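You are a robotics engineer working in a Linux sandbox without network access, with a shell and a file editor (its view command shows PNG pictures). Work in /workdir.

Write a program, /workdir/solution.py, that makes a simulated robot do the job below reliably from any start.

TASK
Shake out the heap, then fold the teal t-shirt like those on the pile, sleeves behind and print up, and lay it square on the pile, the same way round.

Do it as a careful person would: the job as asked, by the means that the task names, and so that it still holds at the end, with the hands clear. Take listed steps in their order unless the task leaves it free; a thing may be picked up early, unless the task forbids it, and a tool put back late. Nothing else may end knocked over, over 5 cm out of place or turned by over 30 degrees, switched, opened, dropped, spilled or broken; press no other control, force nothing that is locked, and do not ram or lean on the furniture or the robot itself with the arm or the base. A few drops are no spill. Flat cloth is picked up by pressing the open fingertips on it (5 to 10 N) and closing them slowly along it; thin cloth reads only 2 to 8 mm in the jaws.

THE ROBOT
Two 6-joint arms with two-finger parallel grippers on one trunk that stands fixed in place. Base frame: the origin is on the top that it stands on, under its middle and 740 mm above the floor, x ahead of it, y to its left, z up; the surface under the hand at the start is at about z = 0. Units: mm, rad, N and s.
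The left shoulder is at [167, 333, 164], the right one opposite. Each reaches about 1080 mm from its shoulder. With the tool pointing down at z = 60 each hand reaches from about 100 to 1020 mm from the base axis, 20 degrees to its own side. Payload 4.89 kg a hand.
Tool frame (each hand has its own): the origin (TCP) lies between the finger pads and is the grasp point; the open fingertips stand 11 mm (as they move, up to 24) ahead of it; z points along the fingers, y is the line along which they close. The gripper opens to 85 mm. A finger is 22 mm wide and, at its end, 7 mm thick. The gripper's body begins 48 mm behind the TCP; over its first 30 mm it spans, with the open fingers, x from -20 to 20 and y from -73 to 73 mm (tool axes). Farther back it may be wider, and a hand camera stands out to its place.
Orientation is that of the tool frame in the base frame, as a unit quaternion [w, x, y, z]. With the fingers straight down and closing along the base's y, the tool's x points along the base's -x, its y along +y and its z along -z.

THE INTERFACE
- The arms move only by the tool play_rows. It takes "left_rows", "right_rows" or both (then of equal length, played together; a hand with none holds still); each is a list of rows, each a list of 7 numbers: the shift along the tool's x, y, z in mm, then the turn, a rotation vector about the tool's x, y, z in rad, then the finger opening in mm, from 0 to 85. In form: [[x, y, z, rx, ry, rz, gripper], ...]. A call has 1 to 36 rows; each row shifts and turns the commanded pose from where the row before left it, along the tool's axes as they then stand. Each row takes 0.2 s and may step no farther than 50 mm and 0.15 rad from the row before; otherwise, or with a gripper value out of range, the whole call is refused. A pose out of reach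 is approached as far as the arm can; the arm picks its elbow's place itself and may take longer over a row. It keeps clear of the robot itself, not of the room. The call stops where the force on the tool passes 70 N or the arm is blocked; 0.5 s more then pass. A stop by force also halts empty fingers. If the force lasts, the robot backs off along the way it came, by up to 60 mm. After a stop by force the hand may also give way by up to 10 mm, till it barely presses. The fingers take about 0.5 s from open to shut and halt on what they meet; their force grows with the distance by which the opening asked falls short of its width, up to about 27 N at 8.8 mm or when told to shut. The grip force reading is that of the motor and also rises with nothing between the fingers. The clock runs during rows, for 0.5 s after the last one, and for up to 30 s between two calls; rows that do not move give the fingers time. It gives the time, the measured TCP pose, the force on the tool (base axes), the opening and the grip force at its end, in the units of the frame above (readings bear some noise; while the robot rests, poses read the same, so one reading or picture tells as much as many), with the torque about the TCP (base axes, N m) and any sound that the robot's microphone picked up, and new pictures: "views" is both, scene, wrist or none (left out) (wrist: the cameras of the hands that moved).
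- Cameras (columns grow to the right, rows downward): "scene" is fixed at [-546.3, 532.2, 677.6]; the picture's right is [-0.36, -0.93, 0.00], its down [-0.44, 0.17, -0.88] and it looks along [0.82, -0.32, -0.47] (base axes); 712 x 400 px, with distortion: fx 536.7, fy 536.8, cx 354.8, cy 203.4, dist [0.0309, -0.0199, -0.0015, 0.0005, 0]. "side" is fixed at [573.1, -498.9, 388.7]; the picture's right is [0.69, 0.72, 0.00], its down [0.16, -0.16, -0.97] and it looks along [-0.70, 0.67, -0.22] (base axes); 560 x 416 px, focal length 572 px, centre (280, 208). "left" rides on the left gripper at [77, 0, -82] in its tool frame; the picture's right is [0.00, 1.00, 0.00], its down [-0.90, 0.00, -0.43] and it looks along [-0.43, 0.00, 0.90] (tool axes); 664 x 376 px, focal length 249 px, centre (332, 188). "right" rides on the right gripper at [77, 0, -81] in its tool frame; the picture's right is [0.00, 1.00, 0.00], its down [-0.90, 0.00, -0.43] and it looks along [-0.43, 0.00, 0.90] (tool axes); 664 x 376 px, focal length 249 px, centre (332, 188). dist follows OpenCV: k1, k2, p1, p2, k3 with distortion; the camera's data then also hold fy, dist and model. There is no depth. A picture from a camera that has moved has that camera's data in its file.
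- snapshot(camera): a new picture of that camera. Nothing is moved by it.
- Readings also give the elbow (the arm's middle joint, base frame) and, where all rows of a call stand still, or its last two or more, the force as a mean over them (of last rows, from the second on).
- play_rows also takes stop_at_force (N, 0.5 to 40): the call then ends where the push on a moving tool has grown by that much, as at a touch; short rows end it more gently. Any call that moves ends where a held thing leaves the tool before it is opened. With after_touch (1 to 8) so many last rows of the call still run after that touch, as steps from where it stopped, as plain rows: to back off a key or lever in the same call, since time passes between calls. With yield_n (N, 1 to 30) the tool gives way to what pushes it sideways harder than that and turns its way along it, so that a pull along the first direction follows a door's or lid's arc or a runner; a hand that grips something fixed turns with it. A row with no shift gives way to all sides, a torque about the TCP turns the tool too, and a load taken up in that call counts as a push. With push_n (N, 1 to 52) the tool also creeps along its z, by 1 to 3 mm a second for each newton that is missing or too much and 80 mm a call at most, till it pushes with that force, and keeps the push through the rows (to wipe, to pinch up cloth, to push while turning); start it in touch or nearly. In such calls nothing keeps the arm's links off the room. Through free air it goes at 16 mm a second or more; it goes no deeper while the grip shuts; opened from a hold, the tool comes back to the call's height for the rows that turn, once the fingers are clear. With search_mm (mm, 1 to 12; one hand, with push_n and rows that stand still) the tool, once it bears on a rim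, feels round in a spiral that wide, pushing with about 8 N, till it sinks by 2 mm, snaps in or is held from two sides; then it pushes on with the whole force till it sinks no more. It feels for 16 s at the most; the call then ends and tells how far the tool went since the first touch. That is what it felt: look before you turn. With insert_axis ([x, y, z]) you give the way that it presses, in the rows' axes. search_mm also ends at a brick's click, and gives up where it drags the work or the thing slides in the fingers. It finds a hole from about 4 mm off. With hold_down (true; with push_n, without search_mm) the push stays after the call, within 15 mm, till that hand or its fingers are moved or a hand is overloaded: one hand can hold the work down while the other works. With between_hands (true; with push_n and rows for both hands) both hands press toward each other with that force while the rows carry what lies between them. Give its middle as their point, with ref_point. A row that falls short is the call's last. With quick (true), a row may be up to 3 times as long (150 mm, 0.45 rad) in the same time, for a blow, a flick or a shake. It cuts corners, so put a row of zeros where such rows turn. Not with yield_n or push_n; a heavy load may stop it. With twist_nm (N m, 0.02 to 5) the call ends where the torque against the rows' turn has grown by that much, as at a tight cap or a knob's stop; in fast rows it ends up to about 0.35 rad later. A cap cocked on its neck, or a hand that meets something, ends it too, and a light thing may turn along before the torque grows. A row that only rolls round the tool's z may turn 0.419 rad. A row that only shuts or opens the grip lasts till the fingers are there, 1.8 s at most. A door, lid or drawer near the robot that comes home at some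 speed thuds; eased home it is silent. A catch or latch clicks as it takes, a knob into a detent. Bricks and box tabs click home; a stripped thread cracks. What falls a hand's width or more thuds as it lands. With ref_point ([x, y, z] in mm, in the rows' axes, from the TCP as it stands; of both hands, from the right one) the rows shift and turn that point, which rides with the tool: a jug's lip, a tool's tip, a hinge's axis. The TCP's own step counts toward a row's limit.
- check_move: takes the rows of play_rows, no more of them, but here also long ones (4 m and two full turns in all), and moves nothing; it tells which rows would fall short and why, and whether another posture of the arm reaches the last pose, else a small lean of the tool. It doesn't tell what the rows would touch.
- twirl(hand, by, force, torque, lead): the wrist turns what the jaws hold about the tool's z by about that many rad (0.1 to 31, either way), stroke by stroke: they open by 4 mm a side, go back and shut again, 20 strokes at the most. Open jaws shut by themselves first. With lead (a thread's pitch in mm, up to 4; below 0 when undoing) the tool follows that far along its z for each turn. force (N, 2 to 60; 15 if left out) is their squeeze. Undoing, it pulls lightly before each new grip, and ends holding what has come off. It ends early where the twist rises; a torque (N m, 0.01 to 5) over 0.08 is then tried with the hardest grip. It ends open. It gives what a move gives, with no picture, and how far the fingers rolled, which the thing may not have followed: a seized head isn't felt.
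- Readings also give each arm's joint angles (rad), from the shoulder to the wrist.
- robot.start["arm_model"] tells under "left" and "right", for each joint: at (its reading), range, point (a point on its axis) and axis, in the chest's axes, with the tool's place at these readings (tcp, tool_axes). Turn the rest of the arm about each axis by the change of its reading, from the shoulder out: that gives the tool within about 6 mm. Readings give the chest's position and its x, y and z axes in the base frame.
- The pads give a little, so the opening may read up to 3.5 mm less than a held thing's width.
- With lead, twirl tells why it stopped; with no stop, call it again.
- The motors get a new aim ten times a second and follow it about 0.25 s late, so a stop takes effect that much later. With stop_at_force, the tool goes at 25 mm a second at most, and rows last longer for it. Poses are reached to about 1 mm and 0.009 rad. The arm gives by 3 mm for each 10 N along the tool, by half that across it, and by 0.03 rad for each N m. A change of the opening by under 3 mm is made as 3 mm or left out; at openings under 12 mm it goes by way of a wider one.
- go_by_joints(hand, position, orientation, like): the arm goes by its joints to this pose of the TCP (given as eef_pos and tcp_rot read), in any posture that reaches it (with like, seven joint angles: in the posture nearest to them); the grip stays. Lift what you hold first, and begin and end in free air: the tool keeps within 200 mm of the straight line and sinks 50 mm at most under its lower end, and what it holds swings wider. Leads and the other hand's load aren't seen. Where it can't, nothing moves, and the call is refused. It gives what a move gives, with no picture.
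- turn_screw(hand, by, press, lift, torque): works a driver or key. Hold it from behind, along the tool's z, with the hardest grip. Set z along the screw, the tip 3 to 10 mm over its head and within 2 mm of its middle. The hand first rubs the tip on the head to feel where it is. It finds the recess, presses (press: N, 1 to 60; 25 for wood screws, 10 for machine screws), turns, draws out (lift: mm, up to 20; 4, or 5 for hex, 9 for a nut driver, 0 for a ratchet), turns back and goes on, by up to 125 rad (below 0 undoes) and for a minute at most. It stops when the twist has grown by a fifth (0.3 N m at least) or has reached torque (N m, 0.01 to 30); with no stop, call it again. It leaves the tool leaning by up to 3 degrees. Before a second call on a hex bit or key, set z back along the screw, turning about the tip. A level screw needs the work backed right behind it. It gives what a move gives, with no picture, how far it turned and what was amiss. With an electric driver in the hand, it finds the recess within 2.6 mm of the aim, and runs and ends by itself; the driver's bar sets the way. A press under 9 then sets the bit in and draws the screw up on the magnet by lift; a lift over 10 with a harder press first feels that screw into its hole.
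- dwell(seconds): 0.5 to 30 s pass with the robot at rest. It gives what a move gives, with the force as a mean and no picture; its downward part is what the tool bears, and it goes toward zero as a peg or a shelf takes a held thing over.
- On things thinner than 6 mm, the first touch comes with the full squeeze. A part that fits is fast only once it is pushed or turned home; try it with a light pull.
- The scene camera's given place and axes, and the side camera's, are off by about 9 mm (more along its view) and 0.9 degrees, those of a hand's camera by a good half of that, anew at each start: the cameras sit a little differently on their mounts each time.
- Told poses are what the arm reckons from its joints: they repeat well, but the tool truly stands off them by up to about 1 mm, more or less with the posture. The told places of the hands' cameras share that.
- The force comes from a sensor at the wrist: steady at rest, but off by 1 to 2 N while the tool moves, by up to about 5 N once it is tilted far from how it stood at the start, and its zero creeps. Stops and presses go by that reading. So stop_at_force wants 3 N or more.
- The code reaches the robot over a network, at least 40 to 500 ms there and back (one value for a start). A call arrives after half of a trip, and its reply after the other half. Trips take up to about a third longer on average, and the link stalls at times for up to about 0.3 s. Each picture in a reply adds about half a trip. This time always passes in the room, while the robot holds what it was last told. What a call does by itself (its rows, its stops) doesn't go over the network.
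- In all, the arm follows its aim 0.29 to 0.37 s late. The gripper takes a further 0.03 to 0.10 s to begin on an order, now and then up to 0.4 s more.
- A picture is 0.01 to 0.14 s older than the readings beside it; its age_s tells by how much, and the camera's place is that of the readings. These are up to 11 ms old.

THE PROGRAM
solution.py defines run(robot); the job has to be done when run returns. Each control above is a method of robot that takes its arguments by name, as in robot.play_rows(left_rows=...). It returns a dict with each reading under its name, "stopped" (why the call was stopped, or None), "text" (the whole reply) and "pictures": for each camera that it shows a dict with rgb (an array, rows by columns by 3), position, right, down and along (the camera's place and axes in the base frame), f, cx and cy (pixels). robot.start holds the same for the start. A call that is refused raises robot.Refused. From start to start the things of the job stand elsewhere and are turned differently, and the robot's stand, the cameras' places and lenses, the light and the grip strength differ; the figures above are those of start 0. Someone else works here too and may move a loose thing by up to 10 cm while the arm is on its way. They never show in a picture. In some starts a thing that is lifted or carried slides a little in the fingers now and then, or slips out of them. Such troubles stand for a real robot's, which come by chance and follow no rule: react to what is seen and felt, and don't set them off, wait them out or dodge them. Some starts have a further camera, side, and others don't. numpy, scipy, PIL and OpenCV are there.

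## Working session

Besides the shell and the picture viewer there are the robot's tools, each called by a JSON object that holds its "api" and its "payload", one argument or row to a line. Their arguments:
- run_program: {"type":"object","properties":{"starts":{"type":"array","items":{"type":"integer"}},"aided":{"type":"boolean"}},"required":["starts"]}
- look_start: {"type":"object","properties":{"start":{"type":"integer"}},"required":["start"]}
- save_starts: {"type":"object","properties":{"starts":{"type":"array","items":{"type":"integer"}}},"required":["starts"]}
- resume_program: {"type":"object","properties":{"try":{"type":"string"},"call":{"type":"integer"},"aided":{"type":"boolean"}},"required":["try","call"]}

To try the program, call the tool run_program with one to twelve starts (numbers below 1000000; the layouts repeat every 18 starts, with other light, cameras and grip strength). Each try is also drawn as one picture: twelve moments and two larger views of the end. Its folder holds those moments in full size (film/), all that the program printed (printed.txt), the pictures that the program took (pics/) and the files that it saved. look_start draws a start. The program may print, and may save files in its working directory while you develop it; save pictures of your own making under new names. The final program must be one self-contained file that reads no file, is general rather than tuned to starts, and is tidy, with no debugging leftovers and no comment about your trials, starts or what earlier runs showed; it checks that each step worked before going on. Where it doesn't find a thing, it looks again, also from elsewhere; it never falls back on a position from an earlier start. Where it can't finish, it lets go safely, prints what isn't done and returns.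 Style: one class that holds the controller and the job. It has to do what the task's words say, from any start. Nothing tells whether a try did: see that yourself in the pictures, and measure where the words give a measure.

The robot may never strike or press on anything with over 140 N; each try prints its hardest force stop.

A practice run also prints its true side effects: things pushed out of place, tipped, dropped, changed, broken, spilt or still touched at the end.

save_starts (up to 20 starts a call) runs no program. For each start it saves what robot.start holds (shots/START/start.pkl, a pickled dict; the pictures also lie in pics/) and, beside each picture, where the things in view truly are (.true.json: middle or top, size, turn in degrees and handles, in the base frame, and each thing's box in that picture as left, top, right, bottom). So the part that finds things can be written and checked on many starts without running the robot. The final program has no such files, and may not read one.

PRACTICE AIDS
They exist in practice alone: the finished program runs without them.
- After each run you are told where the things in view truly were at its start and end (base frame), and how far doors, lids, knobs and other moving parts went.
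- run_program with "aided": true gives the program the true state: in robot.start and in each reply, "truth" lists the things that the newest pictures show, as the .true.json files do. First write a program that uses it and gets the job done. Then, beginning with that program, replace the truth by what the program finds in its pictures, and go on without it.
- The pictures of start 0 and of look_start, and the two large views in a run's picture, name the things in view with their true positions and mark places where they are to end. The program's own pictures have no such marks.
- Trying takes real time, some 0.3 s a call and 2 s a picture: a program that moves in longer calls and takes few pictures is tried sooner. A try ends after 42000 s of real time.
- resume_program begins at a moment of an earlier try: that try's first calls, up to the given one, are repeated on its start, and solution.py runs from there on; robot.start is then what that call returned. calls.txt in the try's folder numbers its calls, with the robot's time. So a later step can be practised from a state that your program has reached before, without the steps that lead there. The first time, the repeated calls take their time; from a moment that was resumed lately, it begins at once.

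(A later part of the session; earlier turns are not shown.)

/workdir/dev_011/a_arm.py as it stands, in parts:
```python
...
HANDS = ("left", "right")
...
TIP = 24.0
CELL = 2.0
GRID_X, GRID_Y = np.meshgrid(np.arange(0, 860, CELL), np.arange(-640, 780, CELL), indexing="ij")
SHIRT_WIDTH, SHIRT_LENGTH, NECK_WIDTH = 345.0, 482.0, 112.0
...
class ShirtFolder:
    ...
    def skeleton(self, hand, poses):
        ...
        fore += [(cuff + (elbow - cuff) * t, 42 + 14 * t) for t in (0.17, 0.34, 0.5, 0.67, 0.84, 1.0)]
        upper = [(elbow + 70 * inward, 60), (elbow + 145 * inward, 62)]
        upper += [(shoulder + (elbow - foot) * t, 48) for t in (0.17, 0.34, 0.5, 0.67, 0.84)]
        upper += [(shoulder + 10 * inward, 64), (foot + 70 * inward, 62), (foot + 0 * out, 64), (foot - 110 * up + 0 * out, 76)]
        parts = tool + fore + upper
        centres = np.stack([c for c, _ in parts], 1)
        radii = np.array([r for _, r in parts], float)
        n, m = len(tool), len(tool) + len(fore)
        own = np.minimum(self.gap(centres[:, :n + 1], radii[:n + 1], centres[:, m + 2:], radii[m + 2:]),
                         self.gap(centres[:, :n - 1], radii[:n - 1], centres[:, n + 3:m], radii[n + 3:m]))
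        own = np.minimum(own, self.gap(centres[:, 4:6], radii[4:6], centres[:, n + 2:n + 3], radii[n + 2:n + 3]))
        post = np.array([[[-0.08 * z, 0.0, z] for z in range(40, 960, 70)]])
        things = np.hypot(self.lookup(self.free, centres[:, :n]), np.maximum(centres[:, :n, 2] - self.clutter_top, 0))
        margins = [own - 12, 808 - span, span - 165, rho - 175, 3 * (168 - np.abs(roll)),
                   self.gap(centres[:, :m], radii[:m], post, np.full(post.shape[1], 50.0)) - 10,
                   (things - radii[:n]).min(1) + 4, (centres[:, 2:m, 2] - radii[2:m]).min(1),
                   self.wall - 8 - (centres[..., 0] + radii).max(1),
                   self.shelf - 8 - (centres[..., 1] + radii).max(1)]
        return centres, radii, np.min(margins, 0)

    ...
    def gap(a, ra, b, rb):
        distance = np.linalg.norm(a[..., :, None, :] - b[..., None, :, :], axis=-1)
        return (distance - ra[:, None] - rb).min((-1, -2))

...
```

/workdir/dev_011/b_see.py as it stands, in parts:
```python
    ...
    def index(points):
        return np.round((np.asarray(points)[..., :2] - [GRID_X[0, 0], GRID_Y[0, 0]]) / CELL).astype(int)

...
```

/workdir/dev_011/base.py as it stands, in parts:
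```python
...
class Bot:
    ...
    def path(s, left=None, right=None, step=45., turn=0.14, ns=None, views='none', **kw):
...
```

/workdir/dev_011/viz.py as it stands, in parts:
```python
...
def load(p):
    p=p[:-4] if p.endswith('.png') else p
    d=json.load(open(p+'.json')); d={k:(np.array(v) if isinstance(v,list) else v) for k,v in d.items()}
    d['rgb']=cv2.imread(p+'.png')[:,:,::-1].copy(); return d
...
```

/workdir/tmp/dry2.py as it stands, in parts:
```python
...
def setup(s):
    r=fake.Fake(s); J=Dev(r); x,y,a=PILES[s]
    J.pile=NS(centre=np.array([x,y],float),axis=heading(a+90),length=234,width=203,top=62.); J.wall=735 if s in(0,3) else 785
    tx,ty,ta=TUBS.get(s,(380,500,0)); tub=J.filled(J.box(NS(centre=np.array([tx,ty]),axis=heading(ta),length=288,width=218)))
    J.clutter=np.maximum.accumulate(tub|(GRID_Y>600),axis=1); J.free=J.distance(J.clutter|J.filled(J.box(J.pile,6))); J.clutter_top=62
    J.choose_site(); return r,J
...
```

```bash
cd /workdir; cat dev/d_job.py dev/dev.py dev/x1.py dev/build.sh
```

```text
    # ------------------------------------------------------------------ shaking out and spreading

    @staticmethod
    def spot(point, outward, closing=None, opening=38.0, lean=(0.0, 0.0)):
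        """A place to pinch: the jaws close along `closing`, or across the outward direction."""
        return SimpleNamespace(point=np.array(point), outward=outward, opening=opening, lean=np.array(lean, float),
                               closing=across(outward) if closing is None else closing)

    def corner_spot(self, corner, depth=16.0, **options):
        return self.spot(corner.point - depth * corner.outward, corner.outward, **options)

    def shake(self, hands):
        high = {h: self.pose(h) for h in hands}
        self.play({h: [self.vary(high[h], (0, 0, dz)) for dz in (-115, 0, -115, 0)] for h in hands}, step=149, check=False)
        self.check_hold(hands)

    def shake_out(self, view):
        """Lifts a bunched shirt by one corner, shakes it and draws it out across the table."""

        def sequel(grasps, spot_of):
            (hand, grasp), = grasps.items()
            side = SIDE[hand]
            yaw = grasp[YAW] + 0.6 * wrap(90 * side - bearing(spot_of[hand].outward))
            return {hand: [self.vary(grasp, z=60), [max(grasp[X], 330), grasp[Y], 300, grasp[YAW], 0, 0, 0],
                           [430, self.middle - 130 * side, 570, yaw, 20, -20 * side, 0],
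                           [470, self.middle - 230 * side, 540, yaw, 20, -25 * side, 0],
                           [520, self.middle + 170 * side, 70, yaw, 0, 0, 0], [530, self.middle + 220 * side, 22, yaw, 0, 0, 0]]}

        for corner in sorted(view.corners, key=lambda c: c.share - 0.0005 * c.point[X] + 0.02 * self.random.normal()):
            plan = self.plan_grasp([self.corner_spot(corner, 17, opening=45)], sequel)
            if plan:
                (hand, track), = plan[2].items()
                self.pinch(plan[0])
                self.play({hand: track[:3]}, step=90)
                self.shake([hand])
                self.play({hand: track[3:]}, step=70)
                self.held = [self.pose(hand)[:2]]
                self.release({hand: np.array([0.0, 8 * SIDE[hand]])})
                return
        raise Trouble("no corner of the heap is in reach")

    def lay_out(self, spots, end, go, length=470.0, order=None, line=90.0, turned=True, lean=0.0):
        """Lifts the shirt by two spots, pulls it taut, shakes it and lays it down, drawing it along `go` to `end`.

        `line` is the bearing from the right hand to the left one at the end. Returns False if it is out of reach.
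        """
        centre = np.array([440.0, end[Y]]) if abs(go[X]) > 0.5 else np.array([end[X], end[Y] - 110 * go[Y]])

        def sequel(grasps, spot_of):
            left, right = grasps["left"], grasps["right"]
            start, span, first = (left[:2] + right[:2]) / 2, apart(left, right), wrap(bearing(left[:2] - right[:2]), 90)
            tracks = {h: [self.vary(grasps[h], z=60)] for h in HANDS}
            for hand, grasp in grasps.items():
                twist = 0.8 * turned * wrap(first + 90 * (1 - SIDE[hand]) - bearing(spot_of[hand].outward))
                for part, z in ((0.15, 190), (0.4, 330), (0.7, 440), (1, 510)):
                    place = start + (centre - start) * part + SIDE[hand] * span / 2 * heading(first + (line - first) * part)
                    tracks[hand].append([*place, z, grasp[YAW] + (line - first + twist) * part, *grasp[LEAN] * (1 - part), 0])
                tracks[hand].append([*(place + end - centre), 20, tracks[hand][-1][YAW], 0, 0, 0])
            return tracks

        plan = self.plan_grasp(spots, sequel, order and [order])
        if plan is None:
            return False
        self.pinch(plan[0])
        self.play({h: track[:-1] for h, track in plan[2].items()}, step=80)
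        self.check_hold(HANDS)
        span = self.stretch(heading(line))
        self.shake(HANDS)
        yaws = {h: track[-1][YAW] for h, track in plan[2].items()}
        self.play(self.lay_track(end, go, heading(line) * span / 2, length, yaws, lean), step=62)
        self.held = [self.pose(h)[:2] for h in HANDS]
        self.release({h: 14 * unit(go + 0.7 * SIDE[h] * heading(line)) for h in HANDS})
        return True

    def stretch(self, line):
        """Draws the hands apart till the cloth between them is taut; returns how far apart they should stay."""
        now = self.poses()
        for reach in np.arange((620 - apart(now["left"], now["right"])) / 2, 5, -20):
            tracks = {h: [self.vary(now[h], SIDE[h] * reach * line)] for h in HANDS}
            if self.clearance(self.complete(tracks)) > -5:
                self.play(tracks, step=10, turn=8, check=False, stop_at_force=3)
                break
        self.check_hold(HANDS)
        span = apart(self.pose("left"), self.pose("right")) - 9
        self.slack = 9
        return span

    def lay_track(self, end, go, half, length, yaws, lean, floor=0.0, tail=70.0):
        """Waypoints that let hanging cloth down onto the table, bottom first, and draw it along to `end`."""
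        top = min(self.pose(h)[Z] for h in HANDS)
        for run in length + 20 - length * np.array([0, 0.06, 0.12, 0.2, 0.3, 0.42, 0.55]):
            low = floor + min(length + 15, run + 60)
            stations = [(run, top), (run, min(top, low))]
            stations += [(run + (tail - run) * part, low + (floor + 0.6 * tail - low) * part) for part in (0.3, 0.65, 1)]
            stations += [(0, floor + 12)]
            tracks = self.ease({h: [[*(end - go * back + SIDE[h] * half), z, yaws[h], *(-go * lean), 0] for back, z in stations]
                                for h in HANDS})
            if self.clearance(self.complete(tracks)) > -2:
                return tracks
        raise Trouble("no room to lay the shirt down")

    def open_further(self, view):
        """Lays the shirt out by the two corners that promise to open it most."""
        bunched, ranked = view.area < 80000, []
        for a, b in itertools.combinations(view.corners, 2):
            span = apart(a.point, b.point)
            share = ((view.cells - a.point) @ across(b.point - a.point) > 0).mean()
            score = min(span, 600 if bunched else 380) / 200 - 4 * (a.share + b.share) + 0.12 * self.random.normal()
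            score -= 1.5 * (self.was_held(a) and self.was_held(b))
            score -= (1.0 if bunched else 4.0) * min(share, 1 - share) + 0.2 * (self.was_held(a) + self.was_held(b))
            if span > 170:
                ranked.append((score, a, b))
        end = np.array([min(self.wall - 65, 680), self.middle])
        for _, a, b in sorted(ranked, key=lambda entry: -entry[0])[:5]:
            if self.lay_out([self.corner_spot(a), self.corner_spot(b)], end, heading(0)):
                return
        self.shake_out(view)

    def lay_by_hem(self, view, hem):
        """Lays the shirt on its front by the hem; one that can't be turned that far at once is laid crosswise first."""
        depth = (view.ink - hem.middle) @ hem.body
        if ((depth > 215) & (depth < 300)).sum() > 80:
            self.print_up = True
        elif ((view.cells - hem.middle) @ hem.body).max() > 300 and view.area > 100000 and not self.crosswise:
            self.print_up = False
        spots = [self.corner_spot(corner) for corner in hem.corners]
        order = HANDS[::-1] if self.print_up else HANDS
        way = self.site.down
        self.crosswise = False
        end = self.world(self.site, SHIRT_LENGTH - 14, 0)
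        if self.lay_out(spots, end, way, order=order, line=bearing(across(way)), turned=self.print_up):
            self.print_up = False
            return
        end, go = np.array([self.wall - 290, np.clip(self.middle - 110, -20, 40)]), heading(-90)
        first = wrap(bearing((spots[0].point - spots[1].point) * (1 if self.print_up else -1)), 90)
        for line in sorted((0.0, 180.0), key=lambda angle: abs(angle - first)):
            turned = (line == 0) == (order == HANDS)
            if self.lay_out(spots, end, go, length=270, order=order[::-1], line=line, turned=turned):
                self.print_up, self.crosswise = self.print_up != turned, True
                return
        self.open_further(view)

    def lay_by_shoulders(self, view, shirt):
        """Lays a spread shirt once more, from the shoulders, so that its body hangs straight and falls smooth."""
        spots = []
        for side in (1, -1):
            point, outward = self.inset(view, self.world(shirt, 42, side * SHOULDER), 10)
            spots.append(self.spot(point, outward, **SHOULDER_STYLE(outward)))
        end = self.world(self.site, self.local(shirt, (spots[0].point + spots[1].point) / 2)[0], 0)
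        if not self.lay_out(spots, end, -self.site.down, length=440, line=bearing(across(self.site.down)), turned=False, lean=10):
            raise Trouble("the shoulders are out of reach")

    def choose_site(self):
        """Picks where the shirt is to be folded: clear of the other things and within both hands' reach."""
        outline = np.array([(u, side * v) for side in (1, -1) for u, v in ((0, 60), (45, 160), (120, 250), (205, 205), (340, 175), (482, 175))])
        best = None
        for x, y, angle in itertools.product(range(170, 270, 10), range(-60, 300, 10), range(-30, 31, 5)):
            site = SimpleNamespace(top=np.array([x, y], float), down=heading(angle))
            points = site.top + outline @ np.array([site.down, across(site.down)])
            cost = (np.maximum(45 - self.lookup(self.free, points), 0) ** 2).sum() / 20 + abs(angle) * 0.7 + abs(x - 220) * 0.2
            cost += (np.maximum(points[:, X] - self.wall + 55, 0) ** 2).sum() / 10
            for hand, other, sleeve, corner in (("left", "right", 2, 5), ("right", "left", 8, 11)):
                cost += max(apart(points[corner], self.base[other]) - 880, 0) ** 2 / 100
                cost += max(300 - apart(points[sleeve], self.base[hand]), 0) ** 2 / 100
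            if best is None or cost < best[0]:
                best = cost, site
        self.site = best[1]
        gap = self.free[self.index((450, 0))[0]:self.index((600, 0))[0], self.index((0, self.pile.centre[Y]))[1]:].min(0)
        near = self.free[self.index((300, 0))[0]:self.index((600, 0))[0], self.index((0, self.pile.centre[Y]))[1]:].min(0)
        self.middle = self.pile.centre[Y] + CELL * np.argmax(near)

    def spread(self):
        """Works on the shirt till it lies smooth on its front, ready to be folded; returns how it then lies."""
        finished = False
        for _ in range(14):
            view = self.look()
            hem = self.find_hem(view)
            shirt = self.find_flat(view, hem)
            ready = shirt is not None and len(view.ink) < 40 and shirt.down @ self.site.down > 0.9
            try:
                if ready and (finished or not SHOULDER) and apart(shirt.top, self.site.top) < 60:
                    return view, shirt
                finished = False
                if ready and SHOULDER:
                    self.lay_by_shoulders(view, shirt)
                    finished = True
                elif hem:
                    self.lay_by_hem(view, hem)
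                elif view.area < 60000 and max(apart(c.point, view.rim).max() for c in view.corners) < 330:
                    self.shake_out(view)
                else:
                    self.open_further(view)
            except Trouble as trouble:
                self.recover(trouble)
        raise Trouble("the shirt could not be spread out")

    def recover(self, trouble):
        print("Trying again:", trouble)
        self.held, self.crosswise = [], False
        self.let_go()

    # ------------------------------------------------------------------ folding

    def fold(self, spots, drop, taut=2.0):
        """Pinches at the two spots and carries each over, in an arch, to its target."""

        def sequel(grasps, spot_of):
            tracks = {}
            for hand, grasp in grasps.items():
                spot = spot_of[hand]
                away = unit(2 * spot.point - spots[0].point - spots[1].point)
                trip = spot.target + taut * away - spot.point
                tracks[hand] = []
                for part, rise in ((0.04, 0.2), (0.27, 0.62), (0.5, 0.8), (0.73, 0.62), (0.93, 0.22), (1, 0)):
                    place = grasp[:2] + (spot.point + trip - grasp[:2]) * part + taut * away * min(1, 3 * rise)
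                    lean = grasp[LEAN] + (-unit(trip) * spot.end_lean - grasp[LEAN]) * min(1.15 * part, 1)
                    z = 6 + (drop - 6) * part + rise * np.linalg.norm(trip) / 2
                    tracks[hand].append([*place, z, grasp[YAW] + spot.spin * part, *lean, 0])
            return tracks

        plan = self.plan_grasp(spots, sequel)
        if plan is None:
            raise Trouble("the fold is out of reach")
        grasps, spot_of, tracks = plan
        self.pinch(grasps)
        self.play(tracks, step=42, turn=12)
        self.check_hold(HANDS)
        self.release({h: WIPE * unit(spot.target - spot.point) for h, spot in spot_of.items()})

    def fold_side(self, view, shirt, side):
        """Folds one side of the shirt, sleeve and all, onto its back."""
        local, sideways = self.local(shirt, view.rim), side * across(shirt.down)
        sleeve = view.rim[(side * local[:, 1] - 0.45 * local[:, 0]).argmax()]
        corner = view.rim[(side * local[:, 1] + local[:, 0]).argmax()]
        if SIDE_STYLE == 0:
            spots = [self.spot(*self.inset(view, sleeve, 14), opening=36), self.spot(*self.inset(view, corner, 16))]
        else:
            u = self.local(shirt, corner)[0] - 28
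            edge = self.edges(view, shirt, u)[int(side > 0)]
            spots = [self.spot(*self.inset(view, sleeve, 14), opening=36, lean=-20 * sideways),
                     self.spot(self.world(shirt, u, edge - 9 * side), sideways, opening=32, lean=-20 * sideways)]
        for spot in spots:
            u, v = self.local(shirt, spot.point)
            spot.target, spot.end_lean, spot.spin = self.world(shirt, u, side * (self.pile.width + FOLD_SLACK) - v), 35, 0
        self.fold(spots, 13)

    def end_spots(self, view, shirt, u, way, lean):
        """Where to pinch through all layers at the two corners of a folded end that lies at `u` and faces `way`."""
        spots, outward = [], way * shirt.down
        for side, edge in zip((-1, 1), self.edges(view, shirt, u - 45 * way)):
            sideways = side * across(shirt.down)
            if END_STYLE == 0:
                diagonal = unit(outward + sideways)
                spots.append(self.spot(self.world(shirt, u, edge) - 20 * diagonal, diagonal, opening=52, lean=-lean * diagonal))
            else:
                spots.append(self.spot(self.world(shirt, u - 17 * way, edge - 9 * side), outward, opening=46, lean=-lean * outward))
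        return spots

    def fold_half(self, view, shirt):
        """Folds the strip across its middle."""
        local = self.local(shirt, view.cells)
        bottom = np.percentile(local[np.abs(local[:, 1]) < 90, 0], 99.5) + 2
        spots = self.end_spots(view, shirt, bottom, 1, 12) if HALF == "B" else self.end_spots(view, shirt, 20, -1, 25)
        for spot in spots:
            u, v = self.local(shirt, spot.point)
            spot.target, spot.end_lean, spot.spin = self.world(shirt, bottom + 6 - u, v), 40, 0
        self.fold(spots, 22)
        return bottom

    def put_on_pile(self, view, shirt):
        """Lifts the folded shirt by its collar end and lays it on the pile, print up."""
        spots = self.end_spots(view, shirt, 16, -1, 22)
        local = self.local(shirt, view.cells)
        first, last = np.percentile(local[:, 0], (0.5, 99.5))
        grip_at, off_middle = self.local(shirt, (spots[0].point + spots[1].point) / 2)
        length, pile = last - grip_at, self.pile
        end = pile.centre + pile.axis * ((first + last) / 2 - grip_at)
        line, span = bearing(across(pile.axis)), apart(spots[0].point, spots[1].point) + 2
        high = pile.top + length + 50

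        def sequel(grasps, spot_of):
            left, right = grasps["left"], grasps["right"]
            start, first = (left[:2] + right[:2]) / 2, wrap(bearing(left[:2] - right[:2]), 90)
            lifted, over = start + shirt.down * length * 0.7, end - pile.axis * length * 0.6
            stations = [(start + shirt.down * 12, 45, 0, 0), ((start + lifted) / 2, high * 0.55, 0, 0.3), (lifted, high, 0, 0.6),
                        ((lifted + over) / 2, high, 0.5, 0.8), (over, high, 1, 1), (end, pile.top + 20, 1, 1)]
            return {h: [[*(place + SIDE[h] * span / 2 * heading(first + (line - first) * turn)), z, grasp[YAW] + (line - first) * turn,
                         *(grasp[LEAN] + (-pile.axis * PILE_LEAN - grasp[LEAN]) * tilt), 0] for place, z, turn, tilt in stations]
                    for h, grasp in grasps.items()}

        plan = self.plan_grasp(spots, sequel)
        if plan is None:
            raise Trouble("the pile is out of reach")
        self.pinch(plan[0])
        self.play({h: track[:-2] for h, track in plan[2].items()}, step=55, turn=14)
        self.check_hold(HANDS)
        yaws = {h: track[-1][YAW] for h, track in plan[2].items()}
        tracks = self.lay_track(end, pile.axis, heading(line) * span / 2, length, yaws, PILE_LEAN, pile.top + 6, 45)
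        self.play({h: track[:1] for h, track in tracks.items()}, step=55, turn=14)
        self.play({h: track[1:] for h, track in tracks.items()}, step=42, turn=12)
        self.release({h: WIPE * pile.axis for h in HANDS})


# =========================== development only ===========================
import os, time, pickle, traceback, glob
START = int(os.getcwd().split('start')[-1].split('_')[0]) if 'start' in os.getcwd() else -1
def log(*a):
    with open('log.txt','a') as f: print(*[np.round(x,1).tolist() if isinstance(x,(np.ndarray,float)) else x for x in a],file=f)
class Dev(ShirtFolder):
    T0=time.time(); k=0; crosswise=False
    def __init__(self,robot):
        if 'arm_model' not in robot.start: robot.start['arm_model']={h:{'point':[[60,420*SIDE[h],0]]} for h in HANDS}
        super().__init__(robot); self.label=''
    def truth(self):
        for t in self.state.get('truth',[]):
            if t['name']=='teal t-shirt': return t
    def send(self,**call):
        super().send(**call); L=self.state
        log('#%d t=%.1f w=%d'%(self.robot._n-1,L['time_s'],time.time()-self.T0),(L['stopped'] or '').split(';')[0][:60],*[f"{h[0]}:{self.pose(h)[:6].round().astype(int).tolist()} F{L[h+'_ft_force']} g{L[h+'_grip_width']}".replace(', ',',') for h in HANDS],*[l[:140] for l in L['text'].split('\n') if 'reach' in l or 'sound' in l or 'leant' in l])
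        t=self.truth()
        if t: log('   T',*[str(np.round(x).astype(int).tolist()).replace(', ',',') for x in (t['own_corners'],t['neck'])],t['lies_open'],t['top_z'])
    def photograph(self,goals):
        p=super().photograph(goals); self.last=p; return p
    def dump(self,label,**extra):
        self.k+=1
        pics=[dict(rgb=p.rgb,position=p.place,right=p.axes[:,0],down=p.axes[:,1],along=p.axes[:,2],f=p.f,cx=p.centre[0],cy=p.centre[1]) for p in self.last.values()]
        keep={k:v for k,v in vars(self).items() if k not in ('robot','state','last','free','clutter')}; keep['clutter']=np.packbits(self.clutter)
        pickle.dump(dict(pics=pics,truth=self.state.get('truth'),call=self.robot._n-1,label=label,self=keep,**extra),open('look%02d.pkl'%self.k,'wb')); log('dump',self.k,label)
    def restore(self,f):
        d=pickle.load(open(f,'rb')); vars(self).update(d['self']); self.clutter=np.unpackbits(self.clutter)[:GRID_X.size].reshape(GRID_X.shape)>0
        self.free=self.distance(self.clutter|self.filled(self.box(self.pile,6))); return d
    def look(self):
        v=super().look(); self.dump(self.label); t=self.truth() or {}
        log('LOOK area',v.area,'open',t.get('lies_open'),'ink',len(v.ink)); return v
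    def pinch(self,grasps,*a,**k):
        log('PINCH',*[(h,p.round().astype(int).tolist()) for h,p in grasps.items()]); super().pinch(grasps,*a,**k)
    def recover(self,t):
        log('TROUBLE',str(t)); print('T:',str(t)[:40],end=' | '); self.held,self.crosswise=[],False; self.let_go()
    def find_hem(self,v):
        h=super().find_hem(v); log('hem',h and (round(h.misfit),round(h.span),h.middle)); return h
    def find_flat(self,v,h):
        s=super().find_flat(v,h); log('flat',s and (s.top,round(bearing(s.down)),round(s.length),round(s.girth))); return s
def _wrap(name):
    def f(self,*a,**k):
        log('>>',name); self.label=name.replace('lay_by_','').replace('open_further','open').replace('shake_out','shake'); return getattr(ShirtFolder,name)(self,*a,**k)
    setattr(Dev,name,f)
for _n in ('shake_out','open_further','lay_by_hem','lay_by_shoulders','fold_side','fold_half','put_on_pile'): _wrap(_n)
SHOULDER=(148,0,148,148,120,148)[START%6]
SHOULDER_STYLE=(lambda o:dict(opening=32)) if START%6 in (0,3,4) else (lambda o:dict(opening=34,closing=o))
SIDE_STYLE=START%2; END_STYLE=START//2%2; HALF='B' if START%3 else 'C'; WIPE=20; FOLD_SLACK=10; PILE_LEAN=40
def run(robot):
    J=Dev(robot)
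    try:
        J.survey(); J.choose_site(); p=J.pile; J.dump('pile')
        log('pile',p.centre,bearing(p.axis),p.length,p.width,p.top,'wall',J.wall,'site',J.site.top,bearing(J.site.down),'middle',J.middle)
        view,shirt=J.spread()
        for side in (1,-1):
            J.fold_side(view,shirt,side); view=J.look()
            log('edges',*[J.edges(view,shirt,u) for u in (40,120,240,350,450)])
        bottom=J.fold_half(view,shirt); view=J.look()
        if HALF=='C':
            up=shirt.down; neck=J.local(shirt,view.cells)[:,0]; shirt=SimpleNamespace(top=J.world(shirt,np.percentile(neck,99.8),0),down=-up)
        J.put_on_pile(view,shirt)
        J.photograph({"right": (p.centre[X] + 90, p.centre[Y], 330, 0, -18, 0),"left": (p.centre[X] + 115, p.centre[Y] + 330, 330, 0, -18, -20)}); J.dump('end',lines=[J.box(p)]); print('done',J.k)
    except Trouble as e: print('TROUBLE',e); log('TROUBLE',str(e))
    except Exception: log(traceback.format_exc()); print('CRASH')
cd /workdir; cat dev/a_arm.py dev/b_see.py dev/c_shirt.py dev/d_job.py dev/dev.py dev/$1.py > solution.py
```

```bash
cd /workdir; cat tmp/match.py tmp/dry2.py dev/fake.py dev/looks.py; cat tmp/cm.py | head -60
```

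```text
import sys,pickle,glob,numpy as np,time
sys.path.insert(0,'/workdir/tmp'); A=sys.argv[1:]; sys.argv=['x']; from dry2 import *
r,J=setup(1)
HALF=np.array([(16,0),(11,35),(0,55),(43,153),(116,274),(208,222),(199,178),(270,177),(484,173),(484,0)],float)
def pattern(*runs):
    pts,nor=[],[]
    for side,first,last in runs:
        for a,b in zip(HALF[first:last],HALF[first+1:last+1]):
            n=max(int(apart(a,b)/9),2); pts+=list((a+np.outer((np.arange(n)+.5)/n,b-a))*[1,side]); nor+=[across(unit(b-a))*[1,side]]*n
    return np.array(pts)@[1,1j],np.array(nor)@[1,1j]
def prep(v):
    d=cv2.GaussianBlur(J.distance(v.mask)-J.distance(~v.mask),(0,0),1.5); g=np.gradient(d); v.depth=d; v.normal=(g[0]+1j*g[1])/np.maximum(np.hypot(*g),1e-6)
def match(v,pat,anchor,starts,tol=7):
    pts,nor=pat; pts=pts-complex(*anchor); best=np.array(starts,float)
    def score(P,tol):
        turn=np.exp(1j*np.radians(P[:,2:])); w=P[:,:1]+1j*P[:,1:2]+turn*pts; w=np.stack([w.real,w.imag],-1)
        return (np.exp(-(J.lookup(v.depth,w)/tol)**2)*np.maximum((J.lookup(v.normal,w)/(turn*nor)).real,0)**4).mean(1)
    steps=np.array(list(itertools.product((-1,0,1),repeat=3)))
    for size in (7,5,3.5,2.5,1.5,1):
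        tries=(best[:,None]+steps*[size,size,size*.6]).reshape(-1,3); s=score(tries,max(tol,2*size)); best=tries[np.argsort(-s)[:4]]
    down=heading(best[0,2]); return NS(top=best[0,:2]-anchor[0]*down-anchor[1]*across(down),down=down,score=s.max())
if __name__=='__main__':
    M=pickle.load(open('/workdir/tmp/masks.pkl','rb')); ims=[]
    for k,(m,ink) in M.items():
        m=np.unpackbits(m)[:GRID_X.size].reshape(GRID_X.shape)>0
        if m.sum()*4<70000: continue
        v=J.describe(m,m&False); prep(v); t=time.time(); im=np.zeros(m.shape+(3,),np.uint8); im[m]=(90,90,60); im[tuple(J.index(ink).T)]=(0,140,255); txt=[]
        for side in (1,-1):
            pat=pattern((side,3,7)); an=HALF[4]*[1,side]
            c=match(v,pat,an,[(*c.point,bearing(c.outward)-side*100+o) for c in v.corners for o in (-15,0,15)])
            txt.append('%d'%(100*c.score))
            if c.score>0.55: cv2.polylines(im,[J.index(c.top+(HALF[3:8]*[1,side])@np.array([c.down,across(c.down)]))[:,::-1].astype(np.int32)],False,(0,255,0) if c.score>.7 else (0,0,255),2)
        h=J.find_hem(v)
        if h: cv2.line(im,*[tuple(map(int,J.index(c.point)[::-1])) for c in h.corners],(255,0,255),2)
        im=cv2.resize(im[50:400,180:580][::-1,::-1],None,fx=.45,fy=.45,interpolation=cv2.INTER_AREA)
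        cv2.putText(im,k+' '+' '.join(txt)+(' h%d'%h.misfit if h else ''),(1,10),0,.38,(255,255,255)); ims.append(im)
    print(len(ims),time.time()-t); ims+=[ims[0]*0]*(-len(ims)%11)
    cv2.imwrite('/workdir/tmp/a.png',np.vstack([np.hstack(ims[i:i+11]) for i in range(0,len(ims),11)]))
import sys,os,runpy,pickle,time,json,glob
import numpy as np, cv2
from types import SimpleNamespace as NS
os.makedirs('/workdir/tmp/start1',exist_ok=True); os.chdir('/workdir/tmp/start1'); sys.path.insert(0,'/workdir/dev')
import fake
if os.path.exists('log.txt'): os.remove('log.txt')
src=open('/workdir/solution.py').read()
G={'__name__':'sol'}; exec(compile(src,'solution.py','exec'),G); globals().update({k:v for k,v in G.items() if k not in('__name__','time','os','glob')})
PILES={0:(381,-218,-70),1:(270,-270,-92),2:(429,-318,-101),3:(323,-231,-117),4:(344,-334,-94),5:(372,-346,-90),6:(315,-322,-94),8:(334,-367,-95),9:(309,-350,-80),10:(298,-344,-114),11:(290,-273,-90),13:(312,-374,-88),14:(246,-202,-119),15:(449,-352,-74),16:(313,-284,-81),17:(265,-257,-80)}
TUBS={0:(311,527,12),1:(329,591,-1),2:(394,498,-7),3:(334,581,0),4:(364,486,-1),5:(337,472,9),6:(416,493,9),10:(417,449,10),11:(409,612,0),14:(324,590,10),15:(394,482,23),17:(401,588,-17)}
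HALFT=[(0,56),(42,148),(122,258),(205,200),(195,172),(482,172)]
TEMPL=np.array([(13,0)]+HALFT+[(u,-v) for u,v in HALFT[::-1]],float)
def poly(J,pts):
    return cv2.fillPoly(np.zeros(GRID_X.shape,np.uint8),[J.index(pts)[:,::-1].astype(np.int32)],1)>0
def mkview(J,top,ang,uv=TEMPL,ink=False):
    d=heading(ang); pts=np.array(top)+uv@np.array([d,across(d)]); m=poly(J,pts)
    k=poly(J,np.array(top)+np.array([(110,-60),(110,60),(225,60),(225,-60)])@np.array([d,across(d)])) if ink else m&False
    return J.describe(m,k)
def setup(s):
    r=fake.Fake(s); J=Dev(r); x,y,a=PILES[s]
    J.pile=NS(centre=np.array([x,y],float),axis=heading(a+90),length=234,width=203,top=62.); J.wall=735 if s in(0,3) else 785
    tx,ty,ta=TUBS.get(s,(380,500,0)); tub=J.filled(J.box(NS(centre=np.array([tx,ty]),axis=heading(ta),length=288,width=218)))
    J.clutter=np.maximum.accumulate(tub|(GRID_Y>600),axis=1); J.free=J.distance(J.clutter|J.filled(J.box(J.pile,6))); J.clutter_top=62
    J.choose_site(); return r,J
def step(J,r,name,f):
    t=time.process_time(); t0=r.t
    J.play({h:[J.vary(J.pose(h),z=max(J.pose(h)[2],160),grip=85)] for h in HANDS},check=False)
    try: J.photograph0({h:(450,J.middle+140*SIDE[h],490,0,-9,0) for h in HANDS})
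    except Trouble as e: print('  [look]',e,end='')
    try: res=f(); msg='ok'
    except Trouble as e: msg='FAIL '+str(e); res=None
    print(f' {name}:{msg}({time.process_time()-t:.1f}s,{r.t-t0:.0f})',end='',flush=True); return res
def photograph0(self,goals):
    goals = self.ease({h: [[*goals[h], 85.0] if h in goals else self.rest(h)] for h in HANDS})
    self.travel({h: goals[h][0] for h in HANDS})
Dev.photograph0=photograph0
if __name__=='__main__':
  for s in map(int,sys.argv[2].split(',')) if len(sys.argv)>2 else PILES:
    r,J=setup(s); print('\ns',s,'site',J.site.top,round(bearing(J.site.down)),'mid',J.middle,end='')
    a=bearing(J.site.down); what=sys.argv[1]
    if 'h' in what:
      for ink in (False,True):
        v=mkview(J,(200,J.middle),0,ink=ink); hem=J.find_hem(v); J.crosswise=False
        step(J,r,'hemfar%d'%ink,lambda:J.lay_by_hem(v,hem)); print('x' if J.crosswise else '',end='')
        v=mkview(J,(680,J.middle),180,ink=ink); hem=J.find_hem(v); J.crosswise=False
        step(J,r,'hemnear%d'%ink,lambda:J.lay_by_hem(v,hem)); print('x' if J.crosswise else '',end='')
    v=mkview(J,J.site.top,a); hem=J.find_hem(v); shirt=J.find_flat(v,hem)
    if 's' in what:
        G['SHOULDER']=148
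        step(J,r,'shoulder',lambda:J.lay_by_shoulders(v,shirt))
    if 'f' in what:
      for st in (0,1):
        G['SIDE_STYLE']=st
        for side in (1,-1): step(J,r,'side%d%+d'%(st,side),lambda:J.fold_side(v,shirt,side))
    strip=np.array([(13,0),(0,56),(22,103),(482,103),(482,-103),(22,-103),(0,-56)],float); half=strip.copy(); half[3:5,0]=240
    if 'b' in what:
      for st in (0,1):
        for H in 'BC':
          G['END_STYLE']=st; G['HALF']=H; v2=mkview(J,J.site.top,a,strip)
          step(J,r,'half%d%s'%(st,H),lambda:J.fold_half(v2,shirt))
    if 'p' in what:
      for st in (0,1):
        G['END_STYLE']=st
        v2=mkview(J,J.site.top,a,half); step(J,r,'pile%dB'%st,lambda:J.put_on_pile(v2,shirt))
        sh=NS(top=J.world(shirt,482,0),down=-shirt.down); v2=mkview(J,sh.top,a+180,half); step(J,r,'pile%dC'%st,lambda:J.put_on_pile(v2,sh))
  print()
"""Kinematic stand-in for the robot: no cloth; replays given pictures."""
import numpy as np, pickle, sys
from scipy.spatial.transform import Rotation as Rot
sys.path.insert(0,'/workdir/dev')
import kin
class Fake:
    class Refused(Exception): pass
    def __init__(s,start=0,looks=None):
        s.start=pickle.load(open(f'/workdir/shots/{start}/start.pkl','rb')); s.st=dict(s.start); s._n=1; s.looks=looks or []; s.t=0
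        s.q={h:np.array(s.start[h+'_joint angles'])[kin.IDX] for h in ('left','right')}
    def play_rows(s,left_rows=None,right_rows=None,views='none',quick=False,**kw):
        s._n+=1; st=dict(s.st); st['stopped']=None; st['text']=''
        for h,rows in (('left',left_rows),('right',right_rows)):
            if rows is None: continue
            assert len(rows)<=36
            w,x,y,z=st[h+'_tcp_rot']; R=Rot.from_quat([x,y,z,w]).as_matrix(); p=np.array(st[h+'_eef_pos'],float)
            for k,r in enumerate(rows):
                assert np.linalg.norm(r[:3])<=(150 if quick else 50) and np.linalg.norm(r[3:6])<=(.45 if quick else .15),(r,quick)
                assert not(quick and 'push_n' in kw)
                p=p+R@r[:3]; R=R@Rot.from_rotvec(r[3:6]).as_matrix()
                s.q[h],e=kin.ik(h,p,R,s.q[h])
                if e>3: print('   IK FAIL',h,p.round(),e)
                if 'stop_at_force' in kw and abs(r[2])<1 and k>=3: break
            x,y,z,w=Rot.from_matrix(R).as_quat(); st[h+'_tcp_rot']=[w,x,y,z]; st[h+'_eef_pos']=p.tolist(); st[h+'_grip_width']=max(rows[-1][6],4.)
            st[h+'_joint angles']=np.insert(s.q[h],2,0).tolist(); n=len(rows)
        s.t+=n*.2+.8; st['time_s']=s.t
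        if views!='none' and s.looks:
            L=s.looks.pop(0) if len(s.looks)>1 else s.looks[0]; st['pictures']=L['pictures']; st['truth']=L['truth']
        s.st=st; return st
"""usage: looks.py out cols res rundir[:k,k] ...   montage of merged plan views of the dumped looks"""
import sys, glob, pickle, numpy as np, cv2, os
sys.path.insert(0,'/workdir/dev')
import viz
def merged(pics,res,xr=(100,790),yr=(-330,520),z=2):
    xs=np.arange(xr[1],xr[0],-res); ys=np.arange(yr[1],yr[0],-res)
    X,Y=np.meshgrid(xs,ys,indexing='ij'); P=np.stack([X,Y,np.full_like(X,z)],-1)
    best=np.full(X.shape,1e9); out=np.zeros(X.shape+(3,),np.float32)
    for c in pics:
        d=P-c['position']; dep=np.maximum(d@c['along'],1); u=d@c['right']/dep; v=d@c['down']/dep
        col=c['cx']+c['f']*u-.5; row=c['cy']+c['f']*v-.5
        H,W=c['rgb'].shape[:2]
        valid=(col>0)&(col<W-1)&(row>0)&(row<H-1)&((v<0.13)|((np.abs(u)<0.27)&(v<0.62))|(v<0.13+0.62*(np.abs(u)-0.62)))
        im=cv2.remap(c['rgb'].astype('f4'),col.astype('f4'),row.astype('f4'),cv2.INTER_CUBIC)
        s=im[valid&(X>150)&(X<720)][::5]; g=s[np.ptp(s,axis=1)<0.3*s.max(1)]; im=im/np.median(g if len(g)>100 else s,axis=0)*170
        cost=np.where(valid,np.linalg.norm(d,axis=-1),1e8); m=cost<best; out[m]=im[m]; best=np.minimum(best,cost)
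    out[best>=1e8]*=0.3
    return (255*(out.clip(0,255)/255)**0.7).astype(np.uint8),(lambda p:(int((yr[1]-p[1])/res),int((xr[1]-p[0])/res)))
def tile(f,res,**k):
    d=pickle.load(open(f,'rb')); im,px=merged(d['pics'],res,**k); im=im.copy()
    for t in d.get('truth') or []:
        if t['name']=='teal t-shirt':
            for i,c in enumerate(t['own_corners']): cv2.circle(im,px(c),3,(255,0,0) if i<2 else (0,0,255),1)
            cv2.circle(im,px(t['neck']),3,(255,0,255),1)
    for p in d.get('marks',[]): cv2.drawMarker(im,px(p),(255,255,0),cv2.MARKER_CROSS,7)
    for l in d.get('lines',[]): cv2.polylines(im,[np.array([px(p) for p in l])],True,(255,255,0),1)
    cv2.putText(im,f.split('/')[-2][4:].replace('start','s')+':'+f[-6:-4]+' #%d'%d['call']+' '+d.get('label',''),(2,12),0,0.42,(0,0,0),1)
    return im
def montage(ims,cols,out):
    H=max(i.shape[0] for i in ims);W=max(i.shape[1] for i in ims); rows=-(-len(ims)//cols); M=np.zeros((rows*(H+2),cols*(W+2),3),np.uint8)
    for k,i in enumerate(ims): M[k//cols*(H+2):k//cols*(H+2)+i.shape[0],k%cols*(W+2):k%cols*(W+2)+i.shape[1]]=i
    viz.save(out,M)
if __name__=='__main__':
    out,cols,res=sys.argv[1],int(sys.argv[2]),float(sys.argv[3]); ims=[]
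    kw={}
    if os.environ.get('XR'): kw['xr']=eval(os.environ['XR'])
    if os.environ.get('YR'): kw['yr']=eval(os.environ['YR'])
    for a in sys.argv[4:]:
        r,_,ks=a.partition(':'); fs=sorted(glob.glob(r+'/look*.pkl'))
        if ks: fs=[fs[int(k)-1] if int(k)>0 else fs[int(k)] for k in ks.split(',') if abs(int(k))<=len(fs)]
        ims+=[tile(f,res,**kw) for f in fs]
        if os.environ.get('PAD'): ims+=[np.zeros((2,2,3),np.uint8)]*(-len(fs)%cols)
    montage(ims,cols,out)
import sys,pickle,glob,re,collections,numpy as np
sys.path.insert(0,'/workdir/tmp'); sys.argv=['x']; from dry2 import *
r,J=setup(1); J.wall=J.shelf=3000; J.free[:]=999
D=[d for f in glob.glob('/workdir/runs/014*/cm.pkl') for d in pickle.load(open(f,'rb')) if d]
print(len(D)); C=collections.defaultdict(list); B=[]
for T,t in D:
    ms=[(int(m[1]),m[0],re.sub(r'; short.*','',m[2])) for m in re.findall(r'(left|right) hand would fall short: .*?\(row (\d+): ([^\n]*)',t)]
    room=J.room(T)
    if not ms: C['ok'].append(room[:,2:].min(1)); continue
    k,h,why=min(ms)
    if k<=2: C['early '+why].append(room[:,k]); continue
    C[why].append([room[HANDS.index(h),k],room[2,k],room[2,k-1]])
    if 'other arm' in why: B.append({h:T[h][k] for h in HANDS})
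for k,v in C.items():
    v=np.array(v); print(k,len(v)); print(np.percentile(v,[0,5,25,50,75,95,100],axis=0).round().T)
P={h:np.array([b[h] for b in B]) for h in HANDS}
(a,ra,_),(b,rb,_)=(J.skeleton(h,P[h]) for h in HANDS)
G=np.linalg.norm(a[:,:,None]-b[:,None],axis=-1)-ra[:,None]-rb
g=G.reshape(len(G),-1); ij=np.array(np.unravel_index(g.argmin(1),G.shape[1:])).T; m=g.min(1)
S=collections.defaultdict(list)
for (i,j),x in zip(ij,m): S[(min(i,j),max(i,j))].append(round(x))
for k in sorted(S): print(tuple(map(int,k)),len(S[k]),np.percentile(S[k],[0,50,100]),end=' | ')
pickle.dump(P,open('/workdir/tmp/cmP.pkl','wb'))
print('\n---')
np.set_printoptions(suppress=True,linewidth=200)
post=np.array([[-0.08*z,0,z] for z in range(40,960,70)])
for T,t in D:
    ms=[(int(m[1]),m[0],re.sub(r'; short.*','',m[2])) for m in re.findall(r'(left|right) hand would fall short: .*?\(row (\d+): ([^\n]*)',t)]
    if not ms: continue
    k,h,why=min(ms); room=J.room(T)[:,k]
    if room.min()<-3: continue
    (a,ra,_),(b,rb,_)=(J.skeleton(hh,T[hh][k]) for hh in (h,HANDS[1-HANDS.index(h)])); a=a[0];b=b[0]
    def near(a,ra,b,rb,oa=0,ob=0):
        G=np.linalg.norm(a[:,None]-b,axis=-1)-ra[:,None]-rb; i,j=np.unravel_index(G.argmin(),G.shape); return int(i+oa),int(j+ob),round(G.min())
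    print(why[-10:],h[0],k,room.round(),T[h][k].round(),'oth',near(a,ra,b,rb),'post',near(a[:22],ra[:22],post,np.full(len(post),50)),'own',near(a[:12],ra[:12],a[22:],ra[22:],0,22))
for L,Rr in (([657,-70,39,-56,-4,-24,0],[298,-20,122,72,-3,-21,0]),([673,-38,150,-54,-6,-35,30],[262,-3,137,56,-4,-35,30]),([677,-49,150,-45,-7,-34,30],[287,28,131,54,-5,-34,30])):
    (a,ra,_),(b,rb,_)=J.skeleton('left',np.array(L,float)),J.skeleton('right',np.array(Rr,float)); print(near(a[0],ra,b[0],rb))
```

```bash
cd /workdir; cat dev/x2.py; python3 - <<'E'
import re
s=open('dev/a_arm.py').read()
s=s.replace('''        own = np.minimum(self.gap(centres[:, :n + 1], radii[:n + 1], centres[:, m + 2:], radii[m + 2:]),''','''        own = np.minimum(self.gap(centres[:, :n + 1], radii[:n + 1], centres[:, m + 2:], (radii + 0.5 * BERTH)[m + 2:]),''')
s=s.replace('''self.gap(centres[:, :m], radii[:m], post,''','''self.gap(centres[:, :m + 2], radii[:m + 2], post,''')
s=s.replace('''        return centres, radii, np.min(margins, 0)''','''        return centres, radii + BERTH, np.min(margins, 0)''')
s=s.replace('''CELL = 2.0
''','''BERTH = np.array([-5] * 11 + [0] * 10 + [42] * 7 + [0] * 3)
CELL = 2.0
''')
open('dev/a_arm.py','w').write(s)
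E
sh dev/build.sh x1; cat > tmp/cm2.py <<'E'
import sys,pickle,glob,re,collections,numpy as np
sys.path.insert(0,'/workdir/tmp'); sys.argv=['x']; from dry2 import *
r,J=setup(1); J.wall=J.shelf=3000; J.free[:]=999
D=[d for f in glob.glob('/workdir/runs/014*/cm.pkl') for d in pickle.load(open(f,'rb')) if d]
print(len(D)); C=collections.defaultdict(list)
for T,t in D:
    ms=[(int(m[1]),m[0],re.sub(r'; short.*','',m[2])) for m in re.findall(r'(left|right) hand would fall short: .*?\(row (\d+): ([^\n]*)',t)]
    room=J.room(T)
    if not ms: C['ok'].append(room[:,2:].min(1)); continue
    k,h,why=min(ms)
    if k>2: C['ok'].append(room[:,2:max(k-1,3)].min(1))
    C[why].append([room[HANDS.index(h),k],room[2,k],room[:,k].min()])
for k,v in C.items():
    v=np.array(v); print(k,len(v)); print(np.percentile(v,[0,5,25,50,75,95,100],axis=0).round().T)
print([t for T,t in D if 'short' not in t][0][:300])
E
python3 tmp/cm2.py; grep -h "PINCH" -A6 runs/011_start5/log.txt | tail -24 | cut -c1-220
```

```text
def rows_of(J,poses):
    rot=J.rotations(poses); tcp=poses[:,:3]-TIP*rot[:,:,2]
    shift=np.einsum("nji,nj->ni",rot[:-1],np.diff(tcp,axis=0)); twist=Rotation.from_matrix(rot[:-1].transpose(0,2,1)@rot[1:]).as_rotvec()
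    return np.column_stack([shift,twist,poses[1:,GRIP].clip(0,85)]).tolist()
def run(robot):
    J=Dev(robot); J.wall=2000; J.shelf=2000; g=np.random.default_rng(START); out=[]
    J.play({h:[[450,330*SIDE[h],330,-20*SIDE[h],0,0,85]] for h in HANDS},check=False); now=J.poses()
    while len(out)<330:
        c=np.array([g.uniform(200,680),g.uniform(-300,300)]); d=heading(g.uniform(-10,190)); z=g.choice([10,60,150,300,500]); op=g.choice([0,0,40,85])
        ln=g.normal(size=2)*20
        a={h:np.array([*(c+SIDE[h]*d*260),z+20,g.uniform(-130,130)-25*SIDE[h],*(ln+g.normal(size=2)*9),op]) for h in HANDS}
        b={h:J.vary(a[h],-SIDE[h]*d*245) for h in HANDS}
        if len(out)%4==3:
            h=g.choice(HANDS); o=HANDS[1-HANDS.index(h)]; a[o]=b[o]=now[o]+[0,200*SIDE[o],0,0,0,0,0]
            b[h]=J.vary(a[h],(*(J.base[h]-a[h][:2])*0.8,0)) if g.random()<.6 else J.vary(a[h],(*unit(a[h][:2]-J.base[h])*450,0))
        T={h:np.array([now[h],(now[h]+a[h])/2,a[h]]) for h in HANDS}
        if J.room(J.sample(T,45,12)).min()<12: continue
        T={h:np.vstack([T[h][:2],np.linspace(a[h],b[h],35)]) for h in HANDS}
        try: r=robot.check_move(**{h+'_rows':rows_of(J,T[h]) for h in HANDS})
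        except robot.Refused as e: log(str(e)); out.append(None); continue
        out.append((T,r['text']))
    pickle.dump(out,open('cm.pkl','wb'))
990
ok 979
[[-97.  -7.  26.  63.  79. 104. 110.]
 [-53.  -7.  29.  64.  79. 105. 110.]
 [-93. -80. -61. -27.  80. 287. 354.]]
the arm would meet the other arm 216
[[  2.  32.  58.  75.  98. 108. 110.]
 [-67. -55. -38. -24. -15.  -6.  10.]
 [-67. -55. -38. -24. -15.  -6.  10.]]
the arm would meet the robot's body 103
[[-95. -54. -28. -16.  -6.  21.  62.]
 [-11. 103. 204. 309. 349. 365. 371.]
 [-95. -54. -28. -16.  -6.  16.  57.]]
joint 3 at its end (1 is at the shoulder) 137
[[-27. -24. -19. -16. -14. -12. -10.]
 [-89. -67.  -2. 117. 265. 351. 355.]
 [-89. -67. -24. -18. -14. -12. -12.]]
the arm can't take that pose from this posture 19
[[-60. -58. -52. -49. -47. -45. -45.]
 [119. 121. 145. 207. 309. 358. 380.]
 [-60. -58. -52. -49. -47. -45. -45.]]
joint 6 at its end (1 is at the shoulder) 6
[[-49. -49. -45. -42. -34. -30. -30.]
 [124. 129. 143. 144. 177. 216. 225.]
 [-49. -49. -45. -42. -34. -30. -30.]]
every row is in reach
--
PINCH ('right', [317, -175, 0, 76, 3, 12, 36]) ('left', [649, -132, 0, -93, 1, 12, 32])
#69 t=168.5 w=2018  l:[647,-132,24,-93,0,12] F[0.8,0.2,0.4] g32.0 r:[315,-175,25,76,3,12] F[0.6,0.5,0.3] g35.9
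   T [[697,71,19],[675,-151,5],[307,-188,4],[308,96,16]] [215,46,2] 0.7 35.0
#70 t=170.5 w=2041 stopped in row 5 (left hand): the force on the tool changed  l:[649,-133,4,-93,1,12] F[0.9,-0.5,2.4] g32.0 r:[317,-175,2,76,3,12] F[0.3,-0.2,1.5] g35.9
   T [[697,71,19],[675,-156,2],[309,-186,1],[308,96,16]] [215,46,2] 0.7 35.0
#71 t=172.2 w=2079  l:[650,-133,4,-93,1,12] F[1.4,1.2,6.4] g3.1 r:[319,-173,3,76,3,11] F[1.1,-0.3,6.1] g3.6
   T [[698,72,19],[664,-154,1],[316,-182,6],[311,94,16]] [220,41,2] 0.7 37.0
--
PINCH ('right', [681, -42, 0, 132, 0, 0, 52]) ('left', [682, 94, 0, 42, -9, -8, 52])
#76 t=184.6 w=2221  l:[681,93,22,42,-9,-8] F[0.4,0.2,0.1] g52.5 r:[680,-42,21,132,0,0] F[0.3,0.9,0.2] g52.0
   T [[695,69,19],[656,-38,20],[327,71,46],[309,117,15]] [215,60,2] 0.5 53.0
#77 t=186.3 w=2242  l:[683,94,-1,42,-9,-8] F[0.5,0.0,1.6] g52.5 r:[682,-43,-3,132,0,0] F[0.6,1.0,2.6] g52.0
   T [[695,76,8],[657,-37,20],[327,71,46],[309,117,15]] [215,60,2] 0.5 53.0
#78 t=188.0 w=2272  l:[684,95,2,42,-9,-8] F[-0.5,1.2,9.1] g8.8 r:[681,-42,0,132,0,0] F[1.3,-0.1,7.2] g3.1
   T [[683,90,9],[658,-25,25],[332,72,45],[315,118,15]] [220,63,2] 0.4 53.0
--
PINCH ('right', [248, -10, 0, 42, 18, 16, 52]) ('left', [254, 123, 0, -48, 8, -9, 52])
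#83 t=201.9 w=2462  l:[254,121,21,-47,8,-9] F[0.9,-0.6,0.1] g52.0 r:[246,-14,20,43,18,16] F[1.1,-0.6,0.0] g52.0
   T [[190,126,3],[223,-5,12],[295,77,34],[298,121,10]] [208,68,2] 0.2 52.0
#84 t=203.5 w=2497 stopped in row 5 (right hand): the force on the tool changed l:[255,122,8,-47,8,-9] F[0.2,0.2,0.0] g52.0 r:[247,-12,10,42,17,16] F[1.6,-0.8,2.5] g52.0
   T [[191,128,5],[224,-4,5],[294,77,33],[297,120,9]] [208,69,2] 0.2 44.0
#85 t=204.7 w=2522 stopped in row 2 (right hand): the force on the tool changed l:[255,122,5,-48,8,-9] F[0.8,-0.8,2.3] g52.0 r:[247,-12,9,42,18,16] F[1.3,-0.2,3.7] g52.5
   T [[191,129,4],[226,-5,4],[294,77,33],[297,120,8]] [209,68,2] 0.2 43.0
```

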